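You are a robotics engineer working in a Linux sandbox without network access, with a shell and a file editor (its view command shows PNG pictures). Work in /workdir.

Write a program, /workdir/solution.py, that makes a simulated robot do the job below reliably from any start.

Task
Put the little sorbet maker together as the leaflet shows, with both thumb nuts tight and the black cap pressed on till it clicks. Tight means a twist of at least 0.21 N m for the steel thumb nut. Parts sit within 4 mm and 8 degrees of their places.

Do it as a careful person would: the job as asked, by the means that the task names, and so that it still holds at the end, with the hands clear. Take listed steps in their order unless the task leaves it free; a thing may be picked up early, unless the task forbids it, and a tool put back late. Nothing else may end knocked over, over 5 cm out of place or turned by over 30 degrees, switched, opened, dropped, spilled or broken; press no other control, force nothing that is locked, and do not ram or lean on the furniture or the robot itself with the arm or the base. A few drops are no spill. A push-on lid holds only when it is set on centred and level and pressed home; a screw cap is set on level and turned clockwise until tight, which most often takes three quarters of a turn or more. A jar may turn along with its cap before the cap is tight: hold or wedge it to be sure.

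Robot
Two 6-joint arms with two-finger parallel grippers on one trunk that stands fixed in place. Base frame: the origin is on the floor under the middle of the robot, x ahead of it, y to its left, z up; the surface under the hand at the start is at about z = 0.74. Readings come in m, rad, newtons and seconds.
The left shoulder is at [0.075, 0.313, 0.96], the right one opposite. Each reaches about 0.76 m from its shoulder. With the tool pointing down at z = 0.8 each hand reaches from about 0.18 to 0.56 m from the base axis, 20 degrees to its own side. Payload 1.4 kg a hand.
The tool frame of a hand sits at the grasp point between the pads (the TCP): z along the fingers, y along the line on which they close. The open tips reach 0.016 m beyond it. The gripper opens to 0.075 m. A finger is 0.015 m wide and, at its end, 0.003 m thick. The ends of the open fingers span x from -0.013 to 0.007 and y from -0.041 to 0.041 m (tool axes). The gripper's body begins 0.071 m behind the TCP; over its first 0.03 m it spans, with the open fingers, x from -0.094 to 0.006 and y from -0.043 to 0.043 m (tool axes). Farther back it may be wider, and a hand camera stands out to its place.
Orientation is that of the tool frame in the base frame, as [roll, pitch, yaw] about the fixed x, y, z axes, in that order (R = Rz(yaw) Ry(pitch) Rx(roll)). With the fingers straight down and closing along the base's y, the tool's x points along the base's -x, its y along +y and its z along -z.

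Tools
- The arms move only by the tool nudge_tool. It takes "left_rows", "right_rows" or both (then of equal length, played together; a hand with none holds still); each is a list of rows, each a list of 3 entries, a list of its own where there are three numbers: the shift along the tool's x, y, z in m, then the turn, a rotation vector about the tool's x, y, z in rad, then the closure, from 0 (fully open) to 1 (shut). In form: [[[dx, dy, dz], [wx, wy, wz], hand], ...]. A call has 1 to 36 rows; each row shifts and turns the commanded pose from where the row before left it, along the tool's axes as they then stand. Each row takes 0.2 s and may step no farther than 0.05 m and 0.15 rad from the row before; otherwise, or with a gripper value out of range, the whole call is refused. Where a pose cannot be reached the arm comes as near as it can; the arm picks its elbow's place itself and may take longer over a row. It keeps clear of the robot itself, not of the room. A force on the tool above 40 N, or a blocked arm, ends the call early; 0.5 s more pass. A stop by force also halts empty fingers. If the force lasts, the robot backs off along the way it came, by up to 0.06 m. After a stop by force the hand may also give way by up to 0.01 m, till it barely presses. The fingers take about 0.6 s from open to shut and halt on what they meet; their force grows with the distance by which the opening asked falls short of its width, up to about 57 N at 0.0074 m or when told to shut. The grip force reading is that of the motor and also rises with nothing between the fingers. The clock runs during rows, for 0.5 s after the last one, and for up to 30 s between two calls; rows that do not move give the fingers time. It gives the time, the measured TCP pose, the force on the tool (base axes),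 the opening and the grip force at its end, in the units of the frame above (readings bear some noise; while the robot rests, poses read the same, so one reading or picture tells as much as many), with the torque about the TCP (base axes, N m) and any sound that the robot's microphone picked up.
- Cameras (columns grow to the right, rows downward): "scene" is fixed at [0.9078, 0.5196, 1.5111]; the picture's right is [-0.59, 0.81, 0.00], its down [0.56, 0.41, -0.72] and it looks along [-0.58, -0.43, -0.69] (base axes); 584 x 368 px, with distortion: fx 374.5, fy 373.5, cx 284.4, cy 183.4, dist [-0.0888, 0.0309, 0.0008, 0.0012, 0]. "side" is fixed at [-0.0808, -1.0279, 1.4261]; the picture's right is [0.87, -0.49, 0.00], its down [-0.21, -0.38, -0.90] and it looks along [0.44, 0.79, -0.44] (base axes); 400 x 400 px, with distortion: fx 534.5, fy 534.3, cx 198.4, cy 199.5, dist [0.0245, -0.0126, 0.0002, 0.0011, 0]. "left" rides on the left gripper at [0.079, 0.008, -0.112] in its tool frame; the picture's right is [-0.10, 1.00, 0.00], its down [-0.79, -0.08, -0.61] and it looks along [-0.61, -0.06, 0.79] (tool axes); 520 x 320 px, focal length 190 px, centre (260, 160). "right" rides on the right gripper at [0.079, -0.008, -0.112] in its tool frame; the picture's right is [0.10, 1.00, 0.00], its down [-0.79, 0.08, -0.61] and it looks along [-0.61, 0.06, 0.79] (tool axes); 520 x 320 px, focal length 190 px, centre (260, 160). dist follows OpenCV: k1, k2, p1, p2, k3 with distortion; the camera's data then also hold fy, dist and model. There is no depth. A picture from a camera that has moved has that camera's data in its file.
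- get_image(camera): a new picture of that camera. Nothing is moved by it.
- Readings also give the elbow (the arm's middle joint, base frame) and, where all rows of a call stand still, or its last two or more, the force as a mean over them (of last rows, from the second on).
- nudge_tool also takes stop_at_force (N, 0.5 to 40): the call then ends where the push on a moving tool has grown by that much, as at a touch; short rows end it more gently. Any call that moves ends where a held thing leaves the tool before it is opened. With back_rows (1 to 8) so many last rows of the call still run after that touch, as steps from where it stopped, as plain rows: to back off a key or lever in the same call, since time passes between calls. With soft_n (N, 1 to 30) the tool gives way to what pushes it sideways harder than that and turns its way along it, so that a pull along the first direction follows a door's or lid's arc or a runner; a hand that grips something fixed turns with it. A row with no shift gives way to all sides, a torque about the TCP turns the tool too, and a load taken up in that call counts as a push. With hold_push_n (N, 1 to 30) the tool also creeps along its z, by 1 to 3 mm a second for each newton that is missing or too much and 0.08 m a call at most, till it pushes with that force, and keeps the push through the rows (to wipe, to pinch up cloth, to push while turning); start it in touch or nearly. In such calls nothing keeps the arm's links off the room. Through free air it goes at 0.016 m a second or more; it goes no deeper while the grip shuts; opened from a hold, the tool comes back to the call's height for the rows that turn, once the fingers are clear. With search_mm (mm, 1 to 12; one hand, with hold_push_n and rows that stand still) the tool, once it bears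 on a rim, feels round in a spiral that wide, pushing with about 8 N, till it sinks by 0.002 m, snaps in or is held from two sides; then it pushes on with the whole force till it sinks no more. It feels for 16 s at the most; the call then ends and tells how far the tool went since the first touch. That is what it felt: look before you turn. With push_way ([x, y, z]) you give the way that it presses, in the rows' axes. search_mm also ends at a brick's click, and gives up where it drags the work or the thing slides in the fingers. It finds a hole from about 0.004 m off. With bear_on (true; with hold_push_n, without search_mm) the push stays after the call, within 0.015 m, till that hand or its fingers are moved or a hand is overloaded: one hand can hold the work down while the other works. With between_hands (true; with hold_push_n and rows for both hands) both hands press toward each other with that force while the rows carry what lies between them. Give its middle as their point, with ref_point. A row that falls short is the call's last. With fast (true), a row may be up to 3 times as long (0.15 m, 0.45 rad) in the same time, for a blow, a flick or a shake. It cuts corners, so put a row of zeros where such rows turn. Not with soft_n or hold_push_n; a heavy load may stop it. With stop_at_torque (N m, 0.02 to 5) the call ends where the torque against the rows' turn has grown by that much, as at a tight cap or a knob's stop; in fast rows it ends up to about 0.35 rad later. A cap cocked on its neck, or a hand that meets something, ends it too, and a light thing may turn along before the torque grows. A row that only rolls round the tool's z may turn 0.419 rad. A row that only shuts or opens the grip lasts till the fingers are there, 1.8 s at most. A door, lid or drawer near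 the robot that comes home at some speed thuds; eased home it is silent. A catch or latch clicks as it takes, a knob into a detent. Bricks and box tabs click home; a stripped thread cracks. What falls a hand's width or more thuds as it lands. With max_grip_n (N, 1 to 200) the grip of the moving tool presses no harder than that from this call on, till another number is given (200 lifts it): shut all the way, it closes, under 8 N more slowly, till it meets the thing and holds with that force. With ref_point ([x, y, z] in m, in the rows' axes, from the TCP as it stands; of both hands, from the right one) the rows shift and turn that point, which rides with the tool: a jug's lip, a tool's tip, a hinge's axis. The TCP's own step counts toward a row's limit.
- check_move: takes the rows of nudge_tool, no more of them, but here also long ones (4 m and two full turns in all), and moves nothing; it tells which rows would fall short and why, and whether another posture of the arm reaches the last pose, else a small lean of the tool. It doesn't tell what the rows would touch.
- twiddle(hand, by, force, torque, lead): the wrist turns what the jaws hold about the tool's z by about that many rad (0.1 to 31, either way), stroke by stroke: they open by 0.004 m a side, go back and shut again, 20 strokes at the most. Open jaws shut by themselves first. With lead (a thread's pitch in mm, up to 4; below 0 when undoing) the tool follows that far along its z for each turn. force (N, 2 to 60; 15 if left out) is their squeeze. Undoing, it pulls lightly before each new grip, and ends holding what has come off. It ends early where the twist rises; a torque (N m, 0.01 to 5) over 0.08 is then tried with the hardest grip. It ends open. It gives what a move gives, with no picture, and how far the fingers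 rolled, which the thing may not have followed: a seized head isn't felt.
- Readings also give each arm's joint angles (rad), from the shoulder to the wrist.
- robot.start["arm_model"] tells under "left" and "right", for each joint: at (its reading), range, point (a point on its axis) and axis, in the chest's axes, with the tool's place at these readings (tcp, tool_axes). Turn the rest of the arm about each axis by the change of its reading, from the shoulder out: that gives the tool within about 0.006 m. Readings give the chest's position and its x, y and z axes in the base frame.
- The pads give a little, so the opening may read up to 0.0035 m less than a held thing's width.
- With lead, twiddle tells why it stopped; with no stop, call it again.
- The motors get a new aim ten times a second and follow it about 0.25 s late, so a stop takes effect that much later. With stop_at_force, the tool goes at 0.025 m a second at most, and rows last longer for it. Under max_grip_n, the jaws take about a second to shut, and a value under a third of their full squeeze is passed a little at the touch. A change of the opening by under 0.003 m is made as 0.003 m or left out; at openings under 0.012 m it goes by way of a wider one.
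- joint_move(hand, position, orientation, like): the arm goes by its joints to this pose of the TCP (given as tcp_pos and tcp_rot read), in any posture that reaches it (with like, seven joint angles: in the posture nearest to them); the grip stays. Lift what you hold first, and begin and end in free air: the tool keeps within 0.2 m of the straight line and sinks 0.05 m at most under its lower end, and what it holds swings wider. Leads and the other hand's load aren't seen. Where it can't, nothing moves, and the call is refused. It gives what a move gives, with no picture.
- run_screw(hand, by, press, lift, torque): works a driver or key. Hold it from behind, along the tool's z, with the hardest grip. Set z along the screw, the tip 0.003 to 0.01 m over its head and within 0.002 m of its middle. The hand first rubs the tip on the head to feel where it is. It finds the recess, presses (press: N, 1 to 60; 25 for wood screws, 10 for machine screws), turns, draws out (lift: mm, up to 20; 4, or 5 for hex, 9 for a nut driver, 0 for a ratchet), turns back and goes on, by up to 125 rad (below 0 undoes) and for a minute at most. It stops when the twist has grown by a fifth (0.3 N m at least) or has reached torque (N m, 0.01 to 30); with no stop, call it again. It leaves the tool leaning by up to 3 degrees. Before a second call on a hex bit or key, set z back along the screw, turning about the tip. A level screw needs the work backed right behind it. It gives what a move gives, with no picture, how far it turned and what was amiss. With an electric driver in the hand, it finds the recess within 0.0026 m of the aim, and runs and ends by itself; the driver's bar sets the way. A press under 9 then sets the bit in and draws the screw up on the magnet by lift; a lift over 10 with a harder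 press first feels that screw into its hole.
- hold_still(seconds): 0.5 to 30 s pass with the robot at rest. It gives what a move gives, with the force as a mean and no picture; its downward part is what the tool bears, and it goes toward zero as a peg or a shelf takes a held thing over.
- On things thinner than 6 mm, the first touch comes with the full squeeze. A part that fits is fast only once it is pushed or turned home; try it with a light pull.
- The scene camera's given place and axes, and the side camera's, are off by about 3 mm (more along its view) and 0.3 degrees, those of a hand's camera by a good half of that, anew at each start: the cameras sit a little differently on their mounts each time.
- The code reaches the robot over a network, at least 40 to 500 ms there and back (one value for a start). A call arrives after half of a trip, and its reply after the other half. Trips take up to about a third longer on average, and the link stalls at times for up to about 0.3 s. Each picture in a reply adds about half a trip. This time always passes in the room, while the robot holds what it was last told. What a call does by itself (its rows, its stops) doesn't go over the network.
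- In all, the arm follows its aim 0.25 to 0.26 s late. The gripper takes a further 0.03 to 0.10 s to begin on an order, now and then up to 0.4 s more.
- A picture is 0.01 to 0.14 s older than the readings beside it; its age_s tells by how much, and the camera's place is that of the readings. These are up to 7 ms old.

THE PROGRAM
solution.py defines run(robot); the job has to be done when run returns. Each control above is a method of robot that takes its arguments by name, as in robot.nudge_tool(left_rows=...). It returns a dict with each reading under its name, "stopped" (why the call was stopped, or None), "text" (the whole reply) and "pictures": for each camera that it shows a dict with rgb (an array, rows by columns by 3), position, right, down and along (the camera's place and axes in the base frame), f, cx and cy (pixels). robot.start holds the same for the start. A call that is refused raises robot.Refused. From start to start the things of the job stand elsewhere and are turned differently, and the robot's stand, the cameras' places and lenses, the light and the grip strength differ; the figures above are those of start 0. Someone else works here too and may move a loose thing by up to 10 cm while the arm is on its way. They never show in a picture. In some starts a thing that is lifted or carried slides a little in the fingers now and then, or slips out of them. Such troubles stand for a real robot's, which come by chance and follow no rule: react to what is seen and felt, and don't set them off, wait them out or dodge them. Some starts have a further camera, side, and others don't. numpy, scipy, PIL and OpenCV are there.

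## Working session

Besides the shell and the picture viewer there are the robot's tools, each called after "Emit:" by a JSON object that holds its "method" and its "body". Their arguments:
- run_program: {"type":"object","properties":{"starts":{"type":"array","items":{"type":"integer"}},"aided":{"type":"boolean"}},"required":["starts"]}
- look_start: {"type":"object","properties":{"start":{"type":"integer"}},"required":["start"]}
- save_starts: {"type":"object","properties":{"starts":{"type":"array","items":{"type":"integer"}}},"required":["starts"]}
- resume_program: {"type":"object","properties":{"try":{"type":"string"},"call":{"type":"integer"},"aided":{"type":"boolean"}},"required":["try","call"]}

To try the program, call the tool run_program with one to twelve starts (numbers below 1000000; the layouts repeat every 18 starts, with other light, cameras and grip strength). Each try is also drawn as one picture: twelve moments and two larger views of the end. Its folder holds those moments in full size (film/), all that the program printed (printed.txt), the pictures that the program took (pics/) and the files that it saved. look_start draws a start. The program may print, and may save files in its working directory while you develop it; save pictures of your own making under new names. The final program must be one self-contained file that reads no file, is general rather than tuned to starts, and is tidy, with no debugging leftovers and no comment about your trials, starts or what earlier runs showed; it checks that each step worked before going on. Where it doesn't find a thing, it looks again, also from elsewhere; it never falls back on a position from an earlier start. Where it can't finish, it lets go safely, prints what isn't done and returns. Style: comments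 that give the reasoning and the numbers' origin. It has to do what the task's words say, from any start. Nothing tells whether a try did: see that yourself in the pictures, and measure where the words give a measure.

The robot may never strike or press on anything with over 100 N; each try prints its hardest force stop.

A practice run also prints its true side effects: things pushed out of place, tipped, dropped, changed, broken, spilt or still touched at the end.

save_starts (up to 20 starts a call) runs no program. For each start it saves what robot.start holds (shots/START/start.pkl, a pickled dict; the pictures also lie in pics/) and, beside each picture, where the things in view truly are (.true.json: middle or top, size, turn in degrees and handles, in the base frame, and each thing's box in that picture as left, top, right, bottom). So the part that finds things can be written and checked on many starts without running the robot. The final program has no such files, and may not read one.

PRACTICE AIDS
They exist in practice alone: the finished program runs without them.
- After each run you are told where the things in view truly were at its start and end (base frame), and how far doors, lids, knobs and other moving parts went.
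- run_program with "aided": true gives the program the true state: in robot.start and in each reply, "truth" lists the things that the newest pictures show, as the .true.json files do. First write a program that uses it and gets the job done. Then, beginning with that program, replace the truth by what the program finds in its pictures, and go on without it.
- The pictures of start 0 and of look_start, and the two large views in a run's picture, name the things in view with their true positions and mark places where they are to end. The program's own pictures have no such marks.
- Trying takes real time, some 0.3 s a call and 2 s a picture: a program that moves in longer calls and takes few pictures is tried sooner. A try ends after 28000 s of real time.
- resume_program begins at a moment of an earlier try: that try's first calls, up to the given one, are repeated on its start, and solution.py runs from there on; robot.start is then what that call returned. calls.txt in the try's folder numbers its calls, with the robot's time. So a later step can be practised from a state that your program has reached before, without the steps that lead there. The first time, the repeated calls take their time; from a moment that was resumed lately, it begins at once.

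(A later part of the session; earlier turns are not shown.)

Emit:
{"method": "run_program", "body": {"starts": [25,27,28,30,19,23], "aided": true}}

```text
start 25: the program ran to its end; ended at 1471 s after 628 calls; force stops 1, the hardest at 40 N; side effects: wchurn pail is still touched; wchurn nut1 is still touched; picture: runs/019_start25/film.png
truly, at the start (base frame, m): little sorbet pail middle [0.461, 0.059, 0.838], turned -93.0 degrees; little cream can middle [0.501, -0.175, 0.807], turned -82.0 degrees; little dasher middle [0.348, -0.221, 0.838], turned 116.0 degrees; can lid middle [0.283, 0.035, 0.753], turned -25.0 degrees; iron bridge middle [0.515, 0.327, 0.766], turned -90.0 degrees; little crank middle [0.295, 0.231, 0.769], turned -92.0 degrees; steel thumb nut middle [0.466, 0.337, 0.757], turned 135.0 degrees; steel thumb nut middle [0.314, 0.408, 0.749], turned -43.0 degrees; shaft cap middle [0.299, 0.136, 0.75], turned 161.0 degrees; sorbet maker leaflet middle [0.679, 0.267, 0.873], turned -90.0 degrees; brass column middle [0.368, 0.545, 0.79], turned -90.0 degrees; roof knob middle [0.368, 0.59, 0.763], turned -90.0 degrees
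truly, at the end (base frame, m): little sorbet pail middle [0.207, -0.538, 0.827], turned 121.0 degrees; little cream can middle [0.202, -0.53, 0.813], turned -173.0 degrees; little dasher middle [0.214, -0.55, 0.839], turned -60.0 degrees; can lid middle [0.228, -0.573, 0.868], turned 106.0 degrees; iron bridge middle [0.235, -0.584, 0.885], turned 121.0 degrees; little crank middle [0.295, 0.231, 0.769], turned -92.0 degrees; steel thumb nut middle [0.203, -0.529, 0.962], turned 56.0 degrees; steel thumb nut middle [0.278, -0.654, 0.831], turned -142.0 degrees; shaft cap middle [0.299, 0.136, 0.75], turned 161.0 degrees; brass column middle [0.368, 0.545, 0.79], turned -90.0 degrees; roof knob middle [0.368, 0.59, 0.763], turned -90.0 degrees; feeder flower middle [0.368, 0.63, 0.763], turned -90.0 degrees; feeder flower middle [0.368, 0.675, 0.763], turned -90.0 degrees; feeder roof middle [0.488, 0.583, 0.757], turned -90.0 degrees

start 27: the program ran to its end; ended at 1983 s after 808 calls; force stops 0; side effects: none; picture: runs/019_start27/film.png
truly, at the start (base frame, m): little sorbet pail middle [0.322, -0.037, 0.838], turned 160.0 degrees; little cream can middle [0.445, -0.223, 0.807], turned -105.0 degrees; little dasher middle [0.339, -0.375, 0.838], turned -116.0 degrees; can lid middle [0.308, -0.221, 0.753], turned -98.0 degrees; iron bridge middle [0.465, 0.227, 0.766], turned -90.0 degrees; little crank middle [0.383, 0.176, 0.777], turned -27.0 degrees; steel thumb nut middle [0.388, 0.384, 0.749], turned 82.0 degrees; steel thumb nut middle [0.272, 0.243, 0.749], turned -100.0 degrees; shaft cap middle [0.499, 0.027, 0.75], turned -119.0 degrees; sorbet maker leaflet middle [0.629, 0.167, 0.873], turned -90.0 degrees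; brass column middle [0.318, 0.445, 0.79], turned -90.0 degrees; roof knob middle [0.318, 0.49, 0.763], turned -90.0 degrees
truly, at the end (base frame, m): little sorbet pail middle [0.322, -0.036, 0.838], turned 158.0 degrees; little cream can middle [0.32, -0.036, 0.821], turned -53.0 degrees; little dasher middle [0.322, -0.038, 0.856], turned -20.0 degrees; can lid middle [0.322, -0.036, 0.895], turned 45.0 degrees; iron bridge middle [0.323, -0.036, 0.917], turned -22.0 degrees; little crank middle [0.334, -0.005, 0.954], turned 70.0 degrees; steel thumb nut middle [0.413, -0.072, 0.932], turned -46.0 degrees; steel thumb nut middle [0.23, 0.0, 0.932], turned 18.0 degrees; shaft cap middle [0.256, -0.01, 0.934], turned -88.0 degrees; feeder flower middle [0.318, 0.53, 0.763], turned -90.0 degrees; feeder flower middle [0.318, 0.575, 0.763], turned -90.0 degrees; brass column middle [0.318, 0.445, 0.79], turned -90.0 degrees; roof knob middle [0.318, 0.49, 0.763], turned -90.0 degrees; feeder flower middle [0.318, 0.62, 0.763], turned -90.0 degrees; feeder flower middle [0.318, 0.665, 0.763], turned -90.0 degrees; feeder roof middle [0.438, 0.483, 0.757], turned -90.0 degrees

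start 28: the program ran to its end; ended at 1652 s after 715 calls; force stops 0; side effects: wchurn nut2 is still touched; picture: runs/019_start28/film.png
truly, at the start (base frame, m): little sorbet pail middle [0.406, -0.141, 0.838], turned -98.0 degrees; little cream can middle [0.249, -0.221, 0.807], turned -175.0 degrees; little dasher middle [0.36, -0.49, 0.838], turned 68.0 degrees; can lid middle [0.403, -0.357, 0.753], turned 67.0 degrees; iron bridge middle [0.465, 0.127, 0.766], turned -90.0 degrees; little crank middle [0.4, 0.061, 0.781], turned 93.0 degrees; steel thumb nut middle [0.412, 0.144, 0.757], turned 93.0 degrees; steel thumb nut middle [0.238, -0.051, 0.749], turned -117.0 degrees; shaft cap middle [0.281, 0.276, 0.75], turned 28.0 degrees; feeder flower middle [0.318, 0.43, 0.763], turned -90.0 degrees; feeder flower middle [0.318, 0.475, 0.763], turned -90.0 degrees; feeder flower middle [0.318, 0.52, 0.763], turned -90.0 degrees; brass column middle [0.318, 0.345, 0.79], turned -90.0 degrees; roof knob middle [0.318, 0.39, 0.763], turned -90.0 degrees; feeder flower middle [0.318, 0.565, 0.763], turned -90.0 degrees; feeder roof middle [0.438, 0.383, 0.757], turned -90.0 degrees
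truly, at the end (base frame, m): little sorbet pail middle [0.407, -0.14, 0.838], turned -98.0 degrees; little cream can middle [0.407, -0.14, 0.821], turned -109.0 degrees; little dasher middle [0.407, -0.141, 0.856], turned 82.0 degrees; can lid middle [0.407, -0.14, 0.895], turned -46.0 degrees; iron bridge middle [0.408, -0.141, 0.917], turned -98.0 degrees; little crank middle [0.4, 0.061, 0.781], turned 93.0 degrees; steel thumb nut middle [0.421, -0.043, 0.932], turned 129.0 degrees; steel thumb nut middle [0.222, -0.529, 1.036], turned 98.0 degrees; shaft cap middle [0.281, 0.276, 0.75], turned 28.0 degrees; feeder flower middle [0.318, 0.52, 0.763], turned -90.0 degrees; feeder flower middle [0.318, 0.565, 0.763], turned -90.0 degrees; feeder flower middle [0.318, 0.475, 0.763], turned -90.0 degrees; feeder flower middle [0.318, 0.43, 0.763], turned -90.0 degrees; roof knob middle [0.318, 0.39, 0.763], turned -90.0 degrees; brass column middle [0.318, 0.345, 0.79], turned -90.0 degrees; feeder cover middle [0.445, 0.55, 0.75], turned -90.0 degrees

start 30: the program ran to its end; ended at 366 s after 163 calls; force stops 0; side effects: wchurn dasher is still touched; picture: runs/019_start30/film.png
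truly, at the start (base frame, m): little sorbet pail middle [0.479, 0.016, 0.838], turned -10.0 degrees; little cream can middle [0.542, -0.178, 0.807], turned -107.0 degrees; little dasher middle [0.538, -0.321, 0.838], turned 91.0 degrees; can lid middle [0.405, -0.172, 0.753], turned -108.0 degrees; iron bridge middle [0.565, 0.277, 0.766], turned -90.0 degrees; little crank middle [0.505, 0.251, 0.781], turned -118.0 degrees; steel thumb nut middle [0.5, 0.395, 0.757], turned -15.0 degrees; steel thumb nut middle [0.432, 0.241, 0.757], turned 55.0 degrees; shaft cap middle [0.354, 0.288, 0.75], turned 70.0 degrees; brass column middle [0.418, 0.495, 0.79], turned -90.0 degrees; roof knob middle [0.418, 0.54, 0.763], turned -90.0 degrees; feeder flower middle [0.418, 0.58, 0.763], turned -90.0 degrees
truly, at the end (base frame, m): little sorbet pail middle [0.479, 0.016, 0.838], turned -10.0 degrees; little cream can middle [0.479, 0.017, 0.821], turned -81.0 degrees; little dasher middle [0.212, 0.525, 1.002], turned -93.0 degrees; can lid middle [0.405, -0.172, 0.753], turned -108.0 degrees; iron bridge middle [0.565, 0.277, 0.766], turned -90.0 degrees; little crank middle [0.505, 0.251, 0.781], turned -118.0 degrees; steel thumb nut middle [0.5, 0.395, 0.757], turned -15.0 degrees; steel thumb nut middle [0.432, 0.241, 0.757], turned 55.0 degrees; shaft cap middle [0.354, 0.288, 0.75], turned 70.0 degrees; brass column middle [0.418, 0.495, 0.79], turned -90.0 degrees; feeder flower middle [0.418, 0.58, 0.763], turned -90.0 degrees; roof knob middle [0.418, 0.54, 0.763], turned -90.0 degrees; feeder flower middle [0.418, 0.625, 0.763], turned -90.0 degrees; feeder flower middle [0.418, 0.67, 0.763], turned -90.0 degrees; feeder flower middle [0.418, 0.715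, 0.763], turned -90.0 degrees; feeder roof middle [0.538, 0.533, 0.757], turned -90.0 degrees

start 19: the program ran to its end; ended at 988 s after 413 calls; force stops 0; side effects: wchurn pail on the floor; wchurn can on the floor; wchurn dasher on the floor; wchurn lid on the floor; wchurn bridge on the floor; wchurn crank on the floor; picture: runs/019_start19/film.png
truly, at the start (base frame, m): little sorbet pail middle [0.484, -0.027, 0.838], turned -6.0 degrees; little cream can middle [0.568, -0.229, 0.807], turned -98.0 degrees; little dasher middle [0.448, -0.298, 0.838], turned -99.0 degrees; can lid middle [0.436, -0.186, 0.753], turned -89.0 degrees; iron bridge middle [0.565, 0.277, 0.766], turned -90.0 degrees; little crank middle [0.374, 0.142, 0.769], turned -40.0 degrees; steel thumb nut middle [0.353, 0.234, 0.749], turned 141.0 degrees; steel thumb nut middle [0.473, 0.28, 0.757], turned -106.0 degrees; shaft cap middle [0.476, 0.205, 0.758], turned -140.0 degrees; brass column middle [0.418, 0.495, 0.79], turned -90.0 degrees
truly, at the end (base frame, m): little sorbet pail middle [0.075, 0.757, 0.078], turned 33.0 degrees; little cream can middle [0.084, 0.744, 0.073], turned 32.0 degrees; little dasher middle [0.059, 0.779, 0.076], turned 29.0 degrees; can lid middle [0.04, 0.805, 0.077], turned -142.0 degrees; iron bridge middle [0.03, 0.821, 0.082], turned 33.0 degrees; little crank middle [-0.315, 0.777, 0.012], turned 18.0 degrees; steel thumb nut middle [0.434, -0.316, 0.752], turned 137.0 degrees; steel thumb nut middle [-0.052, 0.786, 0.041], turned 66.0 degrees; shaft cap middle [0.49, 0.222, 0.758], turned -175.0 degrees; brass column middle [0.418, 0.495, 0.79], turned -90.0 degrees; feeder flower middle [0.418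, 0.58, 0.763], turned -90.0 degrees; roof knob middle [0.418, 0.54, 0.763], turned -90.0 degrees; feeder flower middle [0.418, 0.625, 0.763], turned -90.0 degrees; feeder flower middle [0.418, 0.67, 0.763], turned -90.0 degrees; feeder flower middle [0.418, 0.715, 0.763], turned -90.0 degrees; feeder roof middle [0.538, 0.533, 0.757], turned -90.0 degrees

start 23: the program ran to its end; ended at 1892 s after 792 calls; force stops 0; side effects: none; picture: runs/019_start23/film.png
truly, at the start (base frame, m): little sorbet pail middle [0.398, -0.053, 0.838], turned -87.0 degrees; little cream can middle [0.426, -0.233, 0.807], turned -91.0 degrees; little dasher middle [0.405, -0.379, 0.838], turned 13.0 degrees; can lid middle [0.281, -0.301, 0.753], turned -33.0 degrees; iron bridge middle [0.476, 0.227, 0.766], turned -90.0 degrees; little crank middle [0.281, 0.355, 0.769], turned 47.0 degrees; steel thumb nut middle [0.362, 0.172, 0.757], turned 132.0 degrees; steel thumb nut middle [0.262, 0.049, 0.749], turned -44.0 degrees; shaft cap middle [0.355, 0.29, 0.758], turned -61.0 degrees; sorbet maker leaflet middle [0.629, 0.167, 0.873], turned -90.0 degrees; brass column middle [0.318, 0.445, 0.79], turned -90.0 degrees; roof knob middle [0.318, 0.49, 0.763], turned -90.0 degrees; feeder roof middle [0.438, 0.483, 0.757], turned -90.0 degrees
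truly, at the end (base frame, m): little sorbet pail middle [0.403, -0.051, 0.838], turned -93.0 degrees; little cream can middle [0.403, -0.05, 0.821], turned -56.0 degrees; little dasher middle [0.402, -0.05, 0.856], turned 88.0 degrees; can lid middle [0.403, -0.05, 0.895], turned 37.0 degrees; iron bridge middle [0.403, -0.051, 0.917], turned -93.0 degrees; little crank middle [0.437, -0.051, 0.954], turned -2.0 degrees; steel thumb nut middle [0.248, 0.149, 0.752], turned 30.0 degrees; steel thumb nut middle [0.399, -0.149, 0.932], turned -21.0 degrees; shaft cap middle [0.402, -0.05, 0.953], turned -122.0 degrees; feeder flower middle [0.318, 0.53, 0.763], turned -90.0 degrees; feeder flower middle [0.318, 0.575, 0.763], turned -90.0 degrees; brass column middle [0.318, 0.445, 0.79], turned -90.0 degrees; feeder flower middle [0.318, 0.62, 0.763], turned -90.0 degrees; roof knob middle [0.318, 0.49, 0.763], turned -90.0 degrees; feeder flower middle [0.318, 0.665, 0.763], turned -90.0 degrees; feeder roof middle [0.438, 0.483, 0.757], turned -90.0 degrees
```

```bash
cd /workdir; for s in 25 27 28 30 19 23; do echo "=== $s"; wc -l runs/019_start$s/log.txt; grep -nE "checkpoint|Trouble|FAILED|direct|Traceback|Error|REFUSED|locate" runs/019_start$s/log.txt | cut -c1-200; done
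```

```text
=== 25
609 runs/019_start25/log.txt
21:== checkpoint survey call 54 t 107.2 real 234
22:can right 1.8 direct True width 2.0 pitch 36 t 107.2
67:== checkpoint 0can call 94 t 212.5 real 387
68:dasher right 0.2 direct True width 12.0 pitch 48 t 229.2
102:Trouble: the dasher does not go in t 303.1
108:[27]dasher left 0.2 direct True width 12.0 pitch 48 t 310.1
137:== checkpoint 1dasher call 168 t 378.2 real 629
138:lid right 1.8 direct True width 28.0 pitch 42 t 390.5
191:== checkpoint 2lid call 212 t 463.9 real 767
192:bridge left 1.2 direct True width 30.0 pitch 36 t 469.1
248:== checkpoint 3bridge call 256 t 540.7 real 928
249:nut left 4.7 direct True width 28.9 pitch 6 t 548.7
389:== checkpoint 4nut call 396 t 902.7 real 1750
390:nut left 8.1 direct True width 28.9 pitch 42 t 907.7
543:[92]Trouble: the pail is not where it was t 1362.1
544:  locate pail 0.02 [-1.2, -0.9, -0.3, 6.3, 3.6, -7.3] 0.5270521857699582
545:[93]nut right 4.0 direct True width 28.9 pitch 60 t 1405.5
569:[98]Trouble: the pail is not where it was t 1430.2
570:Trouble: the right arm did not get where it was sent (None) t 1439.2
571:Trouble: the right arm did not get where it was sent (None) t 1444.1
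575:Trouble: the right arm did not get where it was sent (stopped in row 8 (right hand): the force on the tool passed its limit at 40 N (the readings are from after the stop); the commanded pose is no
580:Trouble: the right arm did not get where it was sent (None) t 1456.7
585:Trouble: the right arm did not get where it was sent (None) t 1461.6
590:Trouble: the right arm did not get where it was sent (None) t 1466.4
593:FAILED the right arm did not get where it was sent (None)
596:Traceback (most recent call last):
607:    raise Trouble(f"the {arm.side} arm did not get where it was sent ({stopped})")
608:<run_path>.Trouble: the right arm did not get where it was sent (None)
=== 27
684 runs/019_start27/log.txt
21:== checkpoint survey call 54 t 106.5 real 231
22:can right 0.2 direct True width 2.0 pitch 24 t 106.5
28:[3]Trouble: the can is not where it was t 142.1
29:  locate can 0.02 [-35.9, -49.3, 0.3, 2.3, 3.5, 48.9] 0.7743252373004353
30:[4]can right 0.2 direct True width 2.0 pitch 24 t 188.9
67:== checkpoint 0can call 103 t 230.1 real 380
68:dasher right 0.2 direct True width 12.0 pitch 36 t 242.7
97:== checkpoint 1dasher call 132 t 290.2 real 468
98:lid right 0.9 direct True width 28.0 pitch 0 t 302.7
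150:== checkpoint 2lid call 176 t 366.8 real 588
151:bridge left 1.0 direct True width 30.0 pitch 36 t 374.5
206:== checkpoint 3bridge call 219 t 456.0 real 750
207:nut left 4.1 direct True width 28.9 pitch 6 t 463.1
345:== checkpoint 4nut call 355 t 792.5 real 1465
346:nut left 8.3 direct True width 28.9 pitch 36 t 799.1
488:Trouble: the nut does not sit right t 1235.8
489:  locate nut 0.02 [-2.4, -0.3, -3.0, 26.1, 8.1, 163.3] 0.8691459512775326
490:[84]nut right 4.6 direct True width 28.9 pitch 36 t 1280.5
538:== checkpoint 5nut call 579 t 1334.2 real 2774
539:crank left 2.6 direct True width 24.0 pitch 54 t 1339.9
551:[94]Trouble: the pail is not where it was t 1370.8
553:  locate pail 0.02 [-0.0, -0.5, -0.6, 1.9, 6.5, -3.9] 0.5283707710776685
558:[97]crank right 2.5 direct True width 24.0 pitch 12 t 1403.3
612:== checkpoint 6crank call 647 t 1479.5 real 3093
613:cap left 3.4 direct True width 22.0 pitch 30 t 1490.6
672:Trouble: the cap has not clicked t 1564.6
673:cap right 0.6 direct True width 22.0 pitch 54 t 1577.9
678:[124]Trouble: the cap is not where it was t 1584.9
679:  locate cap 0.02 [-60.2, 102.7, -202.4, 39.9, 363.5, -1415.3] 0.3393621340574551
680:[125]  locate cap 0.13 [-90.6, 5.4, -190.1, -988.6, 957.6, -1155.7] 0.18063996042002636
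681:[126]  locate cap 0.17 [-71.4, 44.7, -208.6, 224.2, 49.4, -1456.6] 0.21858330355341257
682:[127]  locate cap 1.0 [-74.7, 20.3, -188.2, -2011.8, 466.2, 2141.1] 0.19694651025385615
683:[128]  locate cap 1.0 [-67.6, -47.9, -195.8, -866.3, 527.9, -775.8] 0.28398797709736306
684:[129]FAILED the cap is nowhere to be seen
=== 28
801 runs/019_start28/log.txt
21:== checkpoint survey call 54 t 107.0 real 230
22:can right 0.2 direct True width 2.0 pitch 24 t 107.0
65:== checkpoint 0can call 90 t 193.7 real 347
66:dasher right 0.1 direct True width 12.0 pitch 42 t 205.5
97:== checkpoint 1dasher call 122 t 266.0 real 464
98:lid right 1.5 direct True width 28.0 pitch 0 t 276.6
153:== checkpoint 2lid call 168 t 348.6 real 595
154:bridge right 1.4 direct True width 30.0 pitch 36 t 365.9
211:== checkpoint 3bridge call 214 t 442.9 real 751
212:nut left 5.8 direct True width 28.9 pitch 48 t 451.2
337:Trouble: the nut does not sit right t 798.2
338:nut right 12.6 direct True width 28.9 pitch 42 t 814.5
454:Trouble: the nut does not go in t 991.5
459:[95]nut right 13.2 direct True width 28.9 pitch 36 t 1023.4
574:Trouble: the nut does not go in t 1211.9
579:[121]nut right 13.6 direct True width 28.9 pitch 42 t 1246.2
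690:Trouble: the nut does not go in t 1421.2
695:[147]nut right 13.6 direct True width 28.9 pitch 42 t 1452.3
799:Trouble: the nut does not go in t 1629.1
800:FAILED the nut does not go in
=== 30
131 runs/019_start30/log.txt
21:== checkpoint survey call 54 t 105.8 real 225
22:can right 1.0 direct True width 2.0 pitch 30 t 105.8
58:== checkpoint 0can call 82 t 174.5 real 311
59:dasher right 0.1 direct True width 12.0 pitch 48 t 187.2
90:Trouble: the dasher does not sit right t 233.6
91:  locate dasher 0.02 [-13.4, 30.1, -6.9, 107.0, 64.9, 76.5] 0.5449802113974617
92:[25]dasher left 0.2 direct True width 12.0 pitch 48 t 272.8
128:Trouble: the dasher does not go in t 350.9
129:FAILED there is no room to set the dasher down
=== 19
391 runs/019_start19/log.txt
21:== checkpoint survey call 54 t 106.7 real 211
22:can right 1.0 direct True width 2.0 pitch 30 t 106.7
66:== checkpoint 0can call 90 t 192.5 real 318
67:dasher right 0.1 direct True width 12.0 pitch 48 t 206.1
98:== checkpoint 1dasher call 119 t 253.6 real 411
99:lid right 1.8 direct True width 28.0 pitch 42 t 266.8
147:== checkpoint 2lid call 157 t 318.8 real 507
148:bridge left 1.0 direct True width 30.0 pitch 36 t 330.1
158:Trouble: the left arm did not get where it was sent (stopped in row 5 (left hand): the held thing left the tool; the commanded pose is now the measured one) t 358.3
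160:  locate bridge 0.02 [2.7, 4.3, -32.6, 10.4, 5.3, 80.3] 0.7641251610317834
161:[44]bridge left 1.5 direct True width 30.0 pitch 36 t 396.8
212:== checkpoint 3bridge call 224 t 453.0 real 694
213:nut right 4.8 direct True width 28.9 pitch 42 t 465.4
225:[62]Trouble: the pail is not where it was t 494.8
228:  locate pail 0.02 [-1.4, 0.4, 0.0, 10.1, 7.5, -12.7] 0.5417540717179838
230:Trouble: the right arm did not get where it was sent (stopped in row 32 (right hand): the held thing left the tool; the commanded pose is now the measured one) t 535.9
231:nut left 5.0 direct True width 28.9 pitch 48 t 536.7
356:Trouble: the nut does not sit right t 905.4
357:  locate nut 0.02 [0.8, 3.9, -6.3, -64.2, 17.7, -51.4] 0.7335157198290918
358:[80]nut left 4.3 direct True width 28.9 pitch 72 t 939.8
374:[84]Trouble: the left arm did not get where it was sent (None) t 978.5
375:FAILED there is no room to set the nut down
378:Traceback (most recent call last):
389:    raise Trouble(f"the {arm.side} arm did not get where it was sent ({stopped})")
390:<run_path>.Trouble: the left arm did not get where it was sent (stopped in row 23 (left hand): the held thing left the tool; the commanded pose is now the measured one)
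=== 23
902 runs/019_start23/log.txt
21:== checkpoint survey call 54 t 114.8 real 212
22:can right 0.3 direct True width 2.0 pitch 24 t 114.8
62:== checkpoint 0can call 84 t 192.2 real 308
63:dasher right 0.1 direct True width 12.0 pitch 48 t 205.3
106:== checkpoint 1dasher call 121 t 278.4 real 439
107:lid left 1.8 direct True width 28.0 pitch 48 t 285.7
173:== checkpoint 2lid call 175 t 402.6 real 633
174:bridge left 1.0 direct True width 30.0 pitch 42 t 411.0
227:== checkpoint 3bridge call 219 t 485.9 real 770
228:nut left 4.8 direct True width 28.9 pitch 48 t 494.9
360:Trouble: the left arm cannot reach where it has to go t 670.7
361:nut left 4.0 direct True width 28.9 pitch 66 t 682.6
364:[71]Trouble: the nut is not where it was t 699.3
365:FAILED no way was found to take the nut
366:== checkpoint 4nut call 350 t 707.9 real 1204
367:nut right 4.5 direct True width 28.9 pitch 6 t 701.5
472:== checkpoint 5nut call 446 t 1033.7 real 1898
473:crank left 6.3 direct True width 22.0 pitch 54 t 1042.4
527:== checkpoint 6crank call 487 t 1115.6 real 2024
528:cap left 3.6 direct True width 22.0 pitch 24 t 1124.2
590:Trouble: the left arm was stopped in row 4 (left hand): the arm was blocked; the commanded pose is now the measured one t 1221.9
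597:cap right 0.6 direct True width 22.0 pitch 48 t 1239.0
635:Trouble: the right arm was stopped in row 4 (right hand): the arm was blocked; the commanded pose is now the measured one t 1277.4
642:cap right 0.6 direct True width 22.0 pitch 48 t 1290.0
679:Trouble: the right arm was stopped in row 4 (right hand): the arm was blocked; the commanded pose is now the measured one t 1328.6
686:cap right 0.6 direct True width 22.0 pitch 48 t 1343.1
692:[116]Trouble: the cap is not where it was t 1348.9
700:  locate cap 0.02 [78.0, 38.3, -180.0, 1547.4, -411.3, -1166.6] 0.3427340107091806
710:  locate cap 0.13 [-153.5, 199.3, -183.9, -472.1, 2293.6, 1465.3] 0.33137367626698133
722:  locate cap 0.17 [-150.0, 201.9, -182.3, -448.6, 2277.0, 1478.8] 0.3394821948975456
743:  locate cap 1.0 [-6.2, 2.4, 1.7, 96.2, 88.6, -5.0] 0.6826822298788846
746:cap right 0.7 direct True width 22.0 pitch 48 t 1599.2
750:[122]Trouble: the pail is not where it was t 1605.2
760:  locate pail 0.02 [0.6, 1.4, 0.7, 0.0, 1.8, 32.0] 0.4693259709154207
770:  locate pail 0.13 [-0.7, 0.5, -0.1, 2.1, 3.6, -2.0] 0.4966893935221188
779:  locate pail 0.17 [-1.1, 1.1, 0.2, 1.9, 5.9, 5.9] 0.5009407197289948
782:cap right 0.6 direct True width 22.0 pitch 48 t 1733.3
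814:Trouble: the right arm was stopped in row 4 (right hand): the arm was blocked; the commanded pose is now the measured one t 1771.5
821:cap right 0.6 direct True width 22.0 pitch 48 t 1786.1
857:Trouble: the right arm was stopped in row 4 (right hand): the arm was blocked; the commanded pose is now the measured one t 1825.1
864:cap right 0.7 direct True width 22.0 pitch 48 t 1839.7
895:Trouble: the right arm was stopped in row 4 (right hand): the arm was blocked; the commanded pose is now the measured one t 1876.7
898:FAILED the right arm was stopped in row 4 (right hand): the arm was blocked; the commanded pose is now the measured one
```

```bash
cd /workdir; sed -n 249,390p runs/019_start25/log.txt | cut -c1-230
```

```text
nut left 4.7 direct True width 28.9 pitch 6 t 548.7
  sighted nut [0.3, 0.6, 0.1, 0.0, -0.1, -13.3] 0.71 41
[67]  sighted nut [0.2, 0.4, 0.4, 0.1, -0.3, -10.6] 0.76 106
[68]   arrive [-1.0, -0.8, -0.2, -0.8, 4.2, -1.0] [-1.8, 0.2, 1.4, 2.7, 1.0, -0.8] [-0.4, 0.2, -2.0, 3.6, 0.0, -0.0]
  at pick [1.0, 0.7, -0.0] [-1.0, -0.7, 0.0, 0.9, 2.5, -1.3]
  closed [-1.4, -0.3, -0.7, 0.8, 2.4, -2.3] 0.0243 53.9
  lifted [-0.6, -0.9, -0.1, 1.1, 1.9, -3.8] 0.0243 [0.4, 0.5, -3.6]
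      T 270 nut [0.314, 0.408, 0.785] -43.0 0 [0.776, 0.794]
  grip [-0.2, 0.3, -0.3, 0.1, -0.1, -0.7] 0.74 32 0.0243
[69]      T 272 nut [0.352, 0.193, 0.978] 27.0 1 [0.969, 0.987]
  sighted pail [-1.6, -0.8, 0.3, 0.1, 2.2, 0.9] 0.68 213
[70]  grip [-0.1, 0.1, -0.2, -0.8, -0.1, 0.2] 0.69 32 0.0243
[71]  observer options 50 [ 1.07  0.15  0.48 -0.37 -0.39  0.46] [-251.5, -84.8, 46.1] 1.6
      T 277 nut [0.467, 0.157, 0.966] 27.0 0 [0.957, 0.976]
  grip [0.0, 0.2, -0.2, 2.5, -0.0, -0.1] 0.78 32 0.0243
[72]  sighted pail [0.3, 0.6, -0.9, 0.6, -0.2, -3.6] 0.86 145
[73]  measured nut [0.1, 0.7, -0.8, 1.6, -0.2, -0.7] 0.79 53 [98.2, 0.4, 218.8, -3.9, -7.4, -520.9]
  measured pail [-0.0, 0.1, -0.0, 0.3, 0.6, -0.3] 0.8 217 ([466.3, 60.7, 738.9], 0.7, [-1.5, 0.3, -1.2, -0.2, 1.8, -2.8])
  measured dasher [0.1, 1.0, 0.1, -1.1, 0.7, -1.3] 0.7 51 [0.2, -0.6, 18.1, 0.1, 1.4, -3.4]
  measured lid [0.2, 0.1, 0.6, 0.5, 0.3, -0.3] 0.6 96 [0.9, -2.4, 142.6, 0.3, -0.5, -2876.6]
  measured bridge [0.4, 0.4, -0.1, 1.0, 0.3, 1.0] 0.81 302 [-0.3, -0.9, 171.9, -0.2, -0.7, 0.5]
[74]   arrive [0.1, -0.5, -1.8, 0.7, 7.7, 2.8] [-0.5, 9.0, -7.1, 6.2, -1.6, -3.2] [-0.4, 0.2, -1.9, 2.7, -0.6, 0.0]
      T 280 nut [0.466, 0.157, 0.947] 27.0 1 [0.938, 0.956]
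  grip [0.0, -0.0, -0.0, 2.5, 0.5, -0.6] 0.75 32 0.0243
[75]  sighted pail [1.0, -0.3, 0.3, 0.5, -0.4, 1.8] 0.88 141
[76]  measured nut [-0.0, 0.2, -0.2, 1.6, 0.5, -0.4] 0.75 54 [98.2, 1.1, 199.0, 10.5, -1.1, -523.4]
  measured pail [-0.1, -0.1, 0.2, 0.1, 0.5, -0.9] 0.82 210 ([467.2, 60.3, 739.4], 0.6, [-1.5, -1.2, -0.6, 0.4, 1.6, -0.2])
  measured dasher [0.0, 0.7, 0.3, -1.1, 0.7, -2.1] 0.71 51 [0.1, -0.6, 18.1, 0.1, 1.2, -3.6]
  measured lid [-0.1, 0.2, 0.8, 0.3, 0.3, -0.9] 0.58 104 [1.1, -2.1, 142.6, 0.3, -0.4, -2876.6]
  measured bridge [0.4, 0.3, 0.1, 0.8, 0.3, 1.3] 0.81 289 [-0.4, -0.9, 171.8, -0.2, -0.7, 1.3]
[77]    trim [[-1.2, 0.3]] [2.0]
    trim [[0.6, -0.0]] [1.6]
    trim [[-2.5, 1.2]] [1.5]
    trim [[1.7, 0.1]] [0.4]
    trim [[-2.4, 0.0]] [0.5]
    trim [[-1.7, 0.2]] [0.4]
    trim [[-0.9, -0.0]] [1.5]
    trim [[1.6, -0.7]] [1.6]
    trim [[0.5, -0.0]] [1.4]
  dip pail 197.0 [[-0.6, -0.0, -2.1]] [-1.8, 0.1, -0.1]
  dip pail 197.0 [[-0.6, 0.8, -6.4]] [-7.5, 3.3, -2.6]
   >> 613.4 stopped in row 4 (left hand): the torque grew by the amount asked; the commanded pose is now the measured one ['stopped in row 4 (left hand): the torque grew by the amount asked; the commanded pose is now the measured 
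   stroke 0 0 3 h 190.6 [0.5, 1.8, -4.5, 2.6, -0.0, 0.5] off [0.6, 1.9, 0.1] tq [-20.0, -150.0, -10.0] open 0.0247 22.9
  tighten grip 200 axis [0.0, 0.1, -1.0]
      T 295 pail [0.462, 0.059, 0.838] -93.0 0 [0.74, 0.937]
      T 295 bridge [0.463, 0.059, 0.917] -93.0 0 [0.911, 0.923]
      T 295 nut [0.467, 0.157, 0.939] 24.0 0 [0.93, 0.948]
    tight 1.0 0.6 work 0.01 [0.7, -2.1, 5.4, -5.1, -5.6, 6.8] tq [50.0, 40.0, 50.0] [1.9, -0.7, 0.0] open 0.0244 52.3
    tight 2.5 2.1 work 0.04 [0.8, -1.0, 2.4, -3.4, -5.4, 6.5] tq [-10.0, -80.0, 100.0] [-6.5, 2.9, -5.0] open 0.0244 51.8
      T 299 nut [0.467, 0.157, 0.939] 22.0 0 [0.93, 0.948]
    tight 4.0 3.4 work 0.05 [0.2, -2.5, 4.8, -5.8, -6.1, 10.5] tq [-30.0, -20.0, 80.0] [-6.0, 2.4, -4.1] open 0.0244 52.3
    tight 5.5 5.2 work 0.00 [-0.2, -1.3, 2.8, -2.4, -6.0, 3.4] tq [40.0, 260.0, 70.0] [-3.1, 0.5, -1.5] open 0.0244 52.0
      T 302 nut [0.467, 0.157, 0.939] 19.0 0 [0.93, 0.948]
    tight 7.0 6.4 work 0.11 [-0.7, 1.7, -2.4, 1.3, -6.3, 8.4] tq [150.0, 470.0, 80.0] [-4.3, 0.7, -2.9] open 0.0244 51.7
    tight 8.5 8.1 work 0.11 [-0.2, 3.4, -5.6, 3.2, -6.9, 4.4] tq [60.0, 160.0, 80.0] [-6.4, 2.8, -4.0] open 0.0244 52.3
      T 305 nut [0.467, 0.157, 0.939] 16.0 0 [0.93, 0.948]
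    tight 10.0 9.6 work 0.10 [-0.4, 3.3, -5.0, 2.9, -6.6, 3.7] tq [200.0, 490.0, 80.0] [-2.1, 0.9, -1.1] open 0.0244 52.2
    tight 11.5 11.0 work 0.06 [-1.0, 0.6, -0.7, -0.7, -5.2, 5.0] tq [40.0, -80.0, 70.0] [-1.0, 0.4, -0.9] open 0.0244 52.2
      T 308 nut [0.467, 0.157, 0.939] 13.0 0 [0.93, 0.948]
    tight 13.0 12.4 work 0.08 [-1.0, 1.2, -1.9, -0.1, -6.1, 5.6] tq [60.0, -20.0, 110.0] [-4.0, 1.2, -2.7] open 0.0244 52.4
    tight 14.5 13.9 work 0.12 [-1.5, 4.0, -6.5, 4.0, -4.8, 4.4] tq [100.0, 90.0, 50.0] [-4.3, 1.6, -2.4] open 0.0244 52.1
      T 311 nut [0.467, 0.157, 0.939] 10.0 0 [0.93, 0.948]
    tight 16.0 15.3 work 0.17 [-0.5, 5.2, -8.4, 6.6, -4.7, 6.9] tq [290.0, 440.0, 30.0] [-0.8, 0.0, 0.3] open 0.0244 51.9
    tight 17.5 17.2 work -0.06 [-0.8, -1.8, 2.8, -1.3, -5.0, -2.4] tq [20.0, -210.0, 80.0] [-3.8, 1.4, -1.6] open 0.0244 52.4
      T 314 nut [0.467, 0.157, 0.939] 6.0 0 [0.93, 0.948]
    tight 19.0 18.6 work 0.01 [0.1, 0.0, -0.1, 0.6, -4.9, 0.9] tq [80.0, 10.0, 80.0] [-4.1, 1.2, -1.9] open 0.0244 52.5
    tight 20.5 20.1 work 0.09 [0.6, 4.4, -7.2, 5.5, -4.5, 0.8] tq [170.0, 80.0, 40.0] [-4.2, 1.7, -2.8] open 0.0244 51.8
      T 317 nut [0.467, 0.157, 0.939] 4.0 0 [0.93, 0.948]
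    tight 22.0 21.3 work 0.15 [0.3, 5.1, -8.4, 5.7, -3.5, 5.2] tq [260.0, 320.0, 90.0] [-3.8, 1.2, -1.7] open 0.0244 51.6
    tight 23.5 23.1 work -0.03 [1.0, -0.8, 1.1, -0.8, -4.3, -1.2] tq [30.0, -300.0, 90.0] [-2.4, 0.3, -1.4] open 0.0244 52.1
      T 320 nut [0.467, 0.157, 0.939] 1.0 0 [0.93, 0.948]
   stroke 1 26 180 h 190.0 [0.7, 5.0, -10.8, 9.2, 3.3, -3.5] off [0.5, 0.7, 0.4] tq [40.0, -400.0, 90.0] open 0.0247 22.8
      T 325 nut [0.467, 0.157, 0.939] -154.0 0 [0.93, 0.948]
   stroke 2 0 179 h 189.4 [-1.7, 4.7, -3.9, 4.4, 5.8, -7.1] off [0.1, 2.1, -0.7] tq [-50.0, -220.0, 50.0] open 0.0249 16.8
      T 328 nut [0.467, 0.157, 0.938] 27.0 0 [0.929, 0.947]
   stroke 3 0 180 h 188.8 [-1.1, 2.9, -1.3, 4.2, 5.1, 1.4] off [-0.0, 2.4, -0.7] tq [80.0, 30.0, 80.0] open 0.0249 16.3
      T 331 pail [0.462, 0.06, 0.838] -93.0 0 [0.74, 0.937]
      T 331 bridge [0.463, 0.06, 0.917] -93.0 0 [0.911, 0.923]
      T 331 nut [0.467, 0.157, 0.938] -154.0 0 [0.929, 0.947]
   stroke 4 0 180 h 188.2 [0.9, 1.0, 0.2, 3.0, 0.3, 4.2] off [0.1, 2.4, -0.4] tq [0.0, -330.0, 110.0] open 0.0249 16.3
      T 334 nut [0.467, 0.157, 0.937] 26.0 0 [0.928, 0.946]
   stroke 5 0 180 h 187.5 [-0.4, 1.5, -1.9, 4.6, 1.5, 0.9] off [-0.1, 2.0, -0.1] tq [40.0, 110.0, 50.0] open 0.0249 16.4
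      T 337 dasher [0.463, 0.061, 0.856] 90.0 0 [0.758, 0.954]
      T 337 nut [0.467, 0.157, 0.936] -153.0 0 [0.927, 0.945]
   stroke 6 0 180 h 186.9 [-0.0, 0.4, 3.0, 2.5, 1.7, 4.4] off [-0.5, 2.4, -0.8] tq [100.0, 150.0, 110.0] open 0.0249 16.4
      T 340 nut [0.467, 0.158, 0.936] 26.0 0 [0.927, 0.945]
   stroke 7 0 180 h 186.3 [0.0, -0.4, 4.6, 1.9, 1.5, 6.5] off [-0.6, 2.5, -0.9] tq [90.0, -90.0, 80.0] open 0.0249 16.4
      T 343 nut [0.467, 0.158, 0.935] -154.0 0 [0.926, 0.944]
   stroke 8 1 180 h 185.7 [1.5, 0.8, -0.1, 5.6, 1.4, 8.0] off [-0.2, 3.0, -0.2] tq [70.0, -110.0, 80.0] open 0.0248 16.9
      T 346 nut [0.467, 0.158, 0.934] 26.0 0 [0.925, 0.943]
   stroke 9 1 180 h 185.0 [-0.2, 2.6, -1.9, 8.0, 2.6, 6.7] off [-0.6, 2.7, -0.4] tq [30.0, -300.0, 110.0] open 0.0249 16.4
      T 350 can [0.463, 0.061, 0.821] -33.0 0 [0.754, 0.889]
      T 350 nut [0.467, 0.158, 0.934] -154.0 0 [0.925, 0.943]
   stroke 10 1 180 h 184.4 [1.9, 3.2, -3.9, 8.9, 1.7, 5.7] off [-0.2, 3.3, -0.2] tq [110.0, -230.0, 100.0] open 0.0249 15.9
      T 354 nut [0.467, 0.158, 0.933] 27.0 0 [0.924, 0.942]
   stroke 11 0 180 h 183.8 [0.8, -0.9, 3.9, 4.9, 1.7, 11.4] off [-0.8, 3.1, -0.3] tq [140.0, -110.0, 90.0] open 0.0248 16.2
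      T 358 lid [0.464, 0.061, 0.895] -102.0 0 [0.882, 0.909]
      T 358 nut [0.467, 0.158, 0.933] -154.0 0 [0.924, 0.942]
   stroke 12 1 179 h 183.2 [0.1, 4.0, -3.3, 7.6, 4.2, -3.0] off [-0.5, 2.9, 0.2] tq [-10.0, -190.0, 150.0] open 0.0249 16.5
      T 362 lid [0.463, 0.061, 0.895] -102.0 0 [0.882, 0.909]
      T 362 nut [0.467, 0.158, 0.932] 27.0 0 [0.923, 0.941]
   >> 875.9 stopped in row 5 (left hand): the torque grew by the amount asked; the commanded pose is now the measured one ['stopped in row 5 (left hand): the torque grew by the amount asked; the commanded pose is now the measured 
   stroke 13 0 9 h 183.1 [0.6, 0.6, -1.4, 0.7, -0.0, 0.6] off [0.2, 1.5, -0.1] tq [-50.0, -90.0, 30.0] open 0.0248 16.2
  tighten grip 32 axis [0.0, 0.1, -1.0]
      T 365 nut [0.467, 0.158, 0.932] 18.0 0 [0.923, 0.941]
    tight 1.0 0.1 work 0.13 [-0.4, -2.2, 0.2, -3.8, -3.9, 14.6] tq [150.0, 40.0, 220.0] [-4.1, -0.3, -0.2] open 0.0246 31.4
    tight 2.5 0.4 work 0.37 [-0.6, -0.1, -3.8, -2.8, -1.8, 35.1] tq [180.0, 120.0, 400.0] [-2.1, 0.4, -0.5] open 0.0246 30.8
    tight 4.0 1.5 work 0.45 [-0.1, 0.3, -4.6, -3.4, -3.0, 42.2] tq [190.0, 170.0, 400.0] [-3.8, -0.3, 0.1] open 0.0246 31.0
    tight 5.5 3.2 work 0.32 [-0.5, -4.2, 2.3, -8.4, -3.4, 37.6] tq [210.0, 200.0, 470.0] [-2.8, 0.0, 0.0] open 0.0246 30.7
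      T 372 nut [0.467, 0.158, 0.932] 15.0 0 [0.923, 0.941]
    tight 7.0 4.2 work 0.43 [-0.4, -3.0, 0.0, -8.2, -2.8, 46.4] tq [260.0, 150.0, 460.0] [-2.9, -0.3, -0.5] open 0.0246 31.3
    tight 8.5 5.4 work 0.46 [-0.7, -3.6, 1.1, -9.9, -2.0, 50.8] tq [280.0, 120.0, 480.0] [-3.5, -0.2, 0.0] open 0.0246 31.0
      T 375 nut [0.467, 0.158, 0.932] 13.0 0 [0.923, 0.941]
    tight 10.0 6.6 work 0.55 [1.7, -2.5, -0.3, -9.5, -3.5, 57.7] tq [210.0, 210.0, 550.0] [0.0, -0.8, 0.9] open 0.0246 30.9
    tight 11.5 8.3 work 0.51 [2.0, -2.2, -0.7, -8.8, -2.4, 53.6] tq [180.0, 200.0, 590.0] [-2.1, -1.3, 0.7] open 0.0247 31.4
      T 378 nut [0.467, 0.158, 0.932] 11.0 0 [0.923, 0.941]
    tight 13.0 9.5 work 0.49 [-0.6, -4.6, 3.3, -12.6, 0.4, 56.0] tq [150.0, 40.0, 630.0] [2.7, -1.7, 1.2] open 0.0247 30.6
    tight 14.5 10.5 work 0.62 [0.7, -2.7, -0.1, -11.1, -1.2, 65.7] tq [160.0, 30.0, 640.0] [0.1, -1.7, -0.2] open 0.0247 32.0
      T 381 nut [0.467, 0.158, 0.932] 9.0 0 [0.923, 0.941]
    tight 16.0 11.8 work 0.67 [0.5, -1.4, -2.1, -9.5, -0.4, 68.1] tq [240.0, 120.0, 720.0] [0.1, -1.1, 0.4] open 0.0247 31.1
    tight 17.5 13.0 work 0.71 [0.7, -2.1, -1.7, -11.6, 0.0, 73.1] tq [140.0, -10.0, 720.0] [-7.2, 1.4, -0.2] open 0.0247 31.4
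      T 384 nut [0.467, 0.158, 0.932] 7.0 0 [0.923, 0.941]
    tight 19.0 14.7 work 0.59 [-0.1, -5.2, 4.6, -14.0, -0.8, 67.8] tq [50.0, 20.0, 760.0] [-0.4, -0.5, -0.8] open 0.0249 32.7
    tight 20.5 16.0 work 0.64 [-0.4, -4.5, 3.0, -13.5, -0.2, 71.2] tq [140.0, 120.0, 670.0] [-0.7, -0.5, 0.6] open 0.0251 34.0
      T 387 can [0.463, 0.061, 0.821] -34.0 0 [0.754, 0.889]
      T 387 lid [0.464, 0.061, 0.895] -103.0 0 [0.882, 0.909]
      T 387 nut [0.468, 0.158, 0.932] 6.0 0 [0.923, 0.941]
    tight 22.0 17.6 work 0.66 [-0.8, -2.0, -0.8, -10.0, 1.1, 69.2] tq [180.0, 110.0, 730.0] [-1.2, -0.6, 0.5] open 0.0252 34.7
    tight 23.5 18.9 work 0.69 [-0.3, -2.1, -1.4, -9.4, 1.8, 71.5] tq [150.0, 90.0, 730.0] [-2.2, -0.7, 0.3] open 0.0254 35.6
      T 390 pail [0.462, 0.06, 0.838] -94.0 0 [0.74, 0.937]
      T 390 bridge [0.463, 0.06, 0.917] -94.0 0 [0.911, 0.923]
      T 390 nut [0.468, 0.158, 0.932] 5.0 0 [0.923, 0.941]
  seat [-0.4, -0.3, -0.4, -4.3, 6.9, -469.7] [1.2, -0.3, 0.1]
  sighted pail [-0.0, 2.4, -1.0, 0.7, 1.1, -2.8] 0.82 194
[78]  measured nut [0.9, 2.4, 0.1, 9.1, -19.2, 28.1] 0.71 118 [98.0, 0.1, 184.4, -7.4, -11.6, -958.0]
  measured pail [-0.2, -0.1, 0.2, 1.1, 0.8, -4.4] 0.8 257 ([467.2, 62.6, 738.6], 1.3, [-2.4, 0.9, -1.3, -1.4, 2.2, 2.9])
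  measured dasher [0.1, 0.5, 0.3, 0.3, 1.2, -6.2] 0.53 97 [-0.1, -0.8, 18.1, 0.4, 0.8, -4.2]
  measured lid [0.3, -0.1, 0.8, 1.2, 0.2, -4.4] 0.66 129 [0.9, -2.7, 142.6, 0.2, -0.9, -2876.7]
  measured bridge [-0.1, -0.0, 0.1, 1.7, 0.5, -9.6] 0.77 338 [-0.5, -0.6, 171.9, -0.3, -0.6, -6.0]
[79]  released at [0.0, 0.1, 0.4, -9.8, -9.0, -434.4]
== checkpoint 4nut call 396 t 902.7 real 1750
nut left 8.1 direct True width 28.9 pitch 42 t 907.7
```

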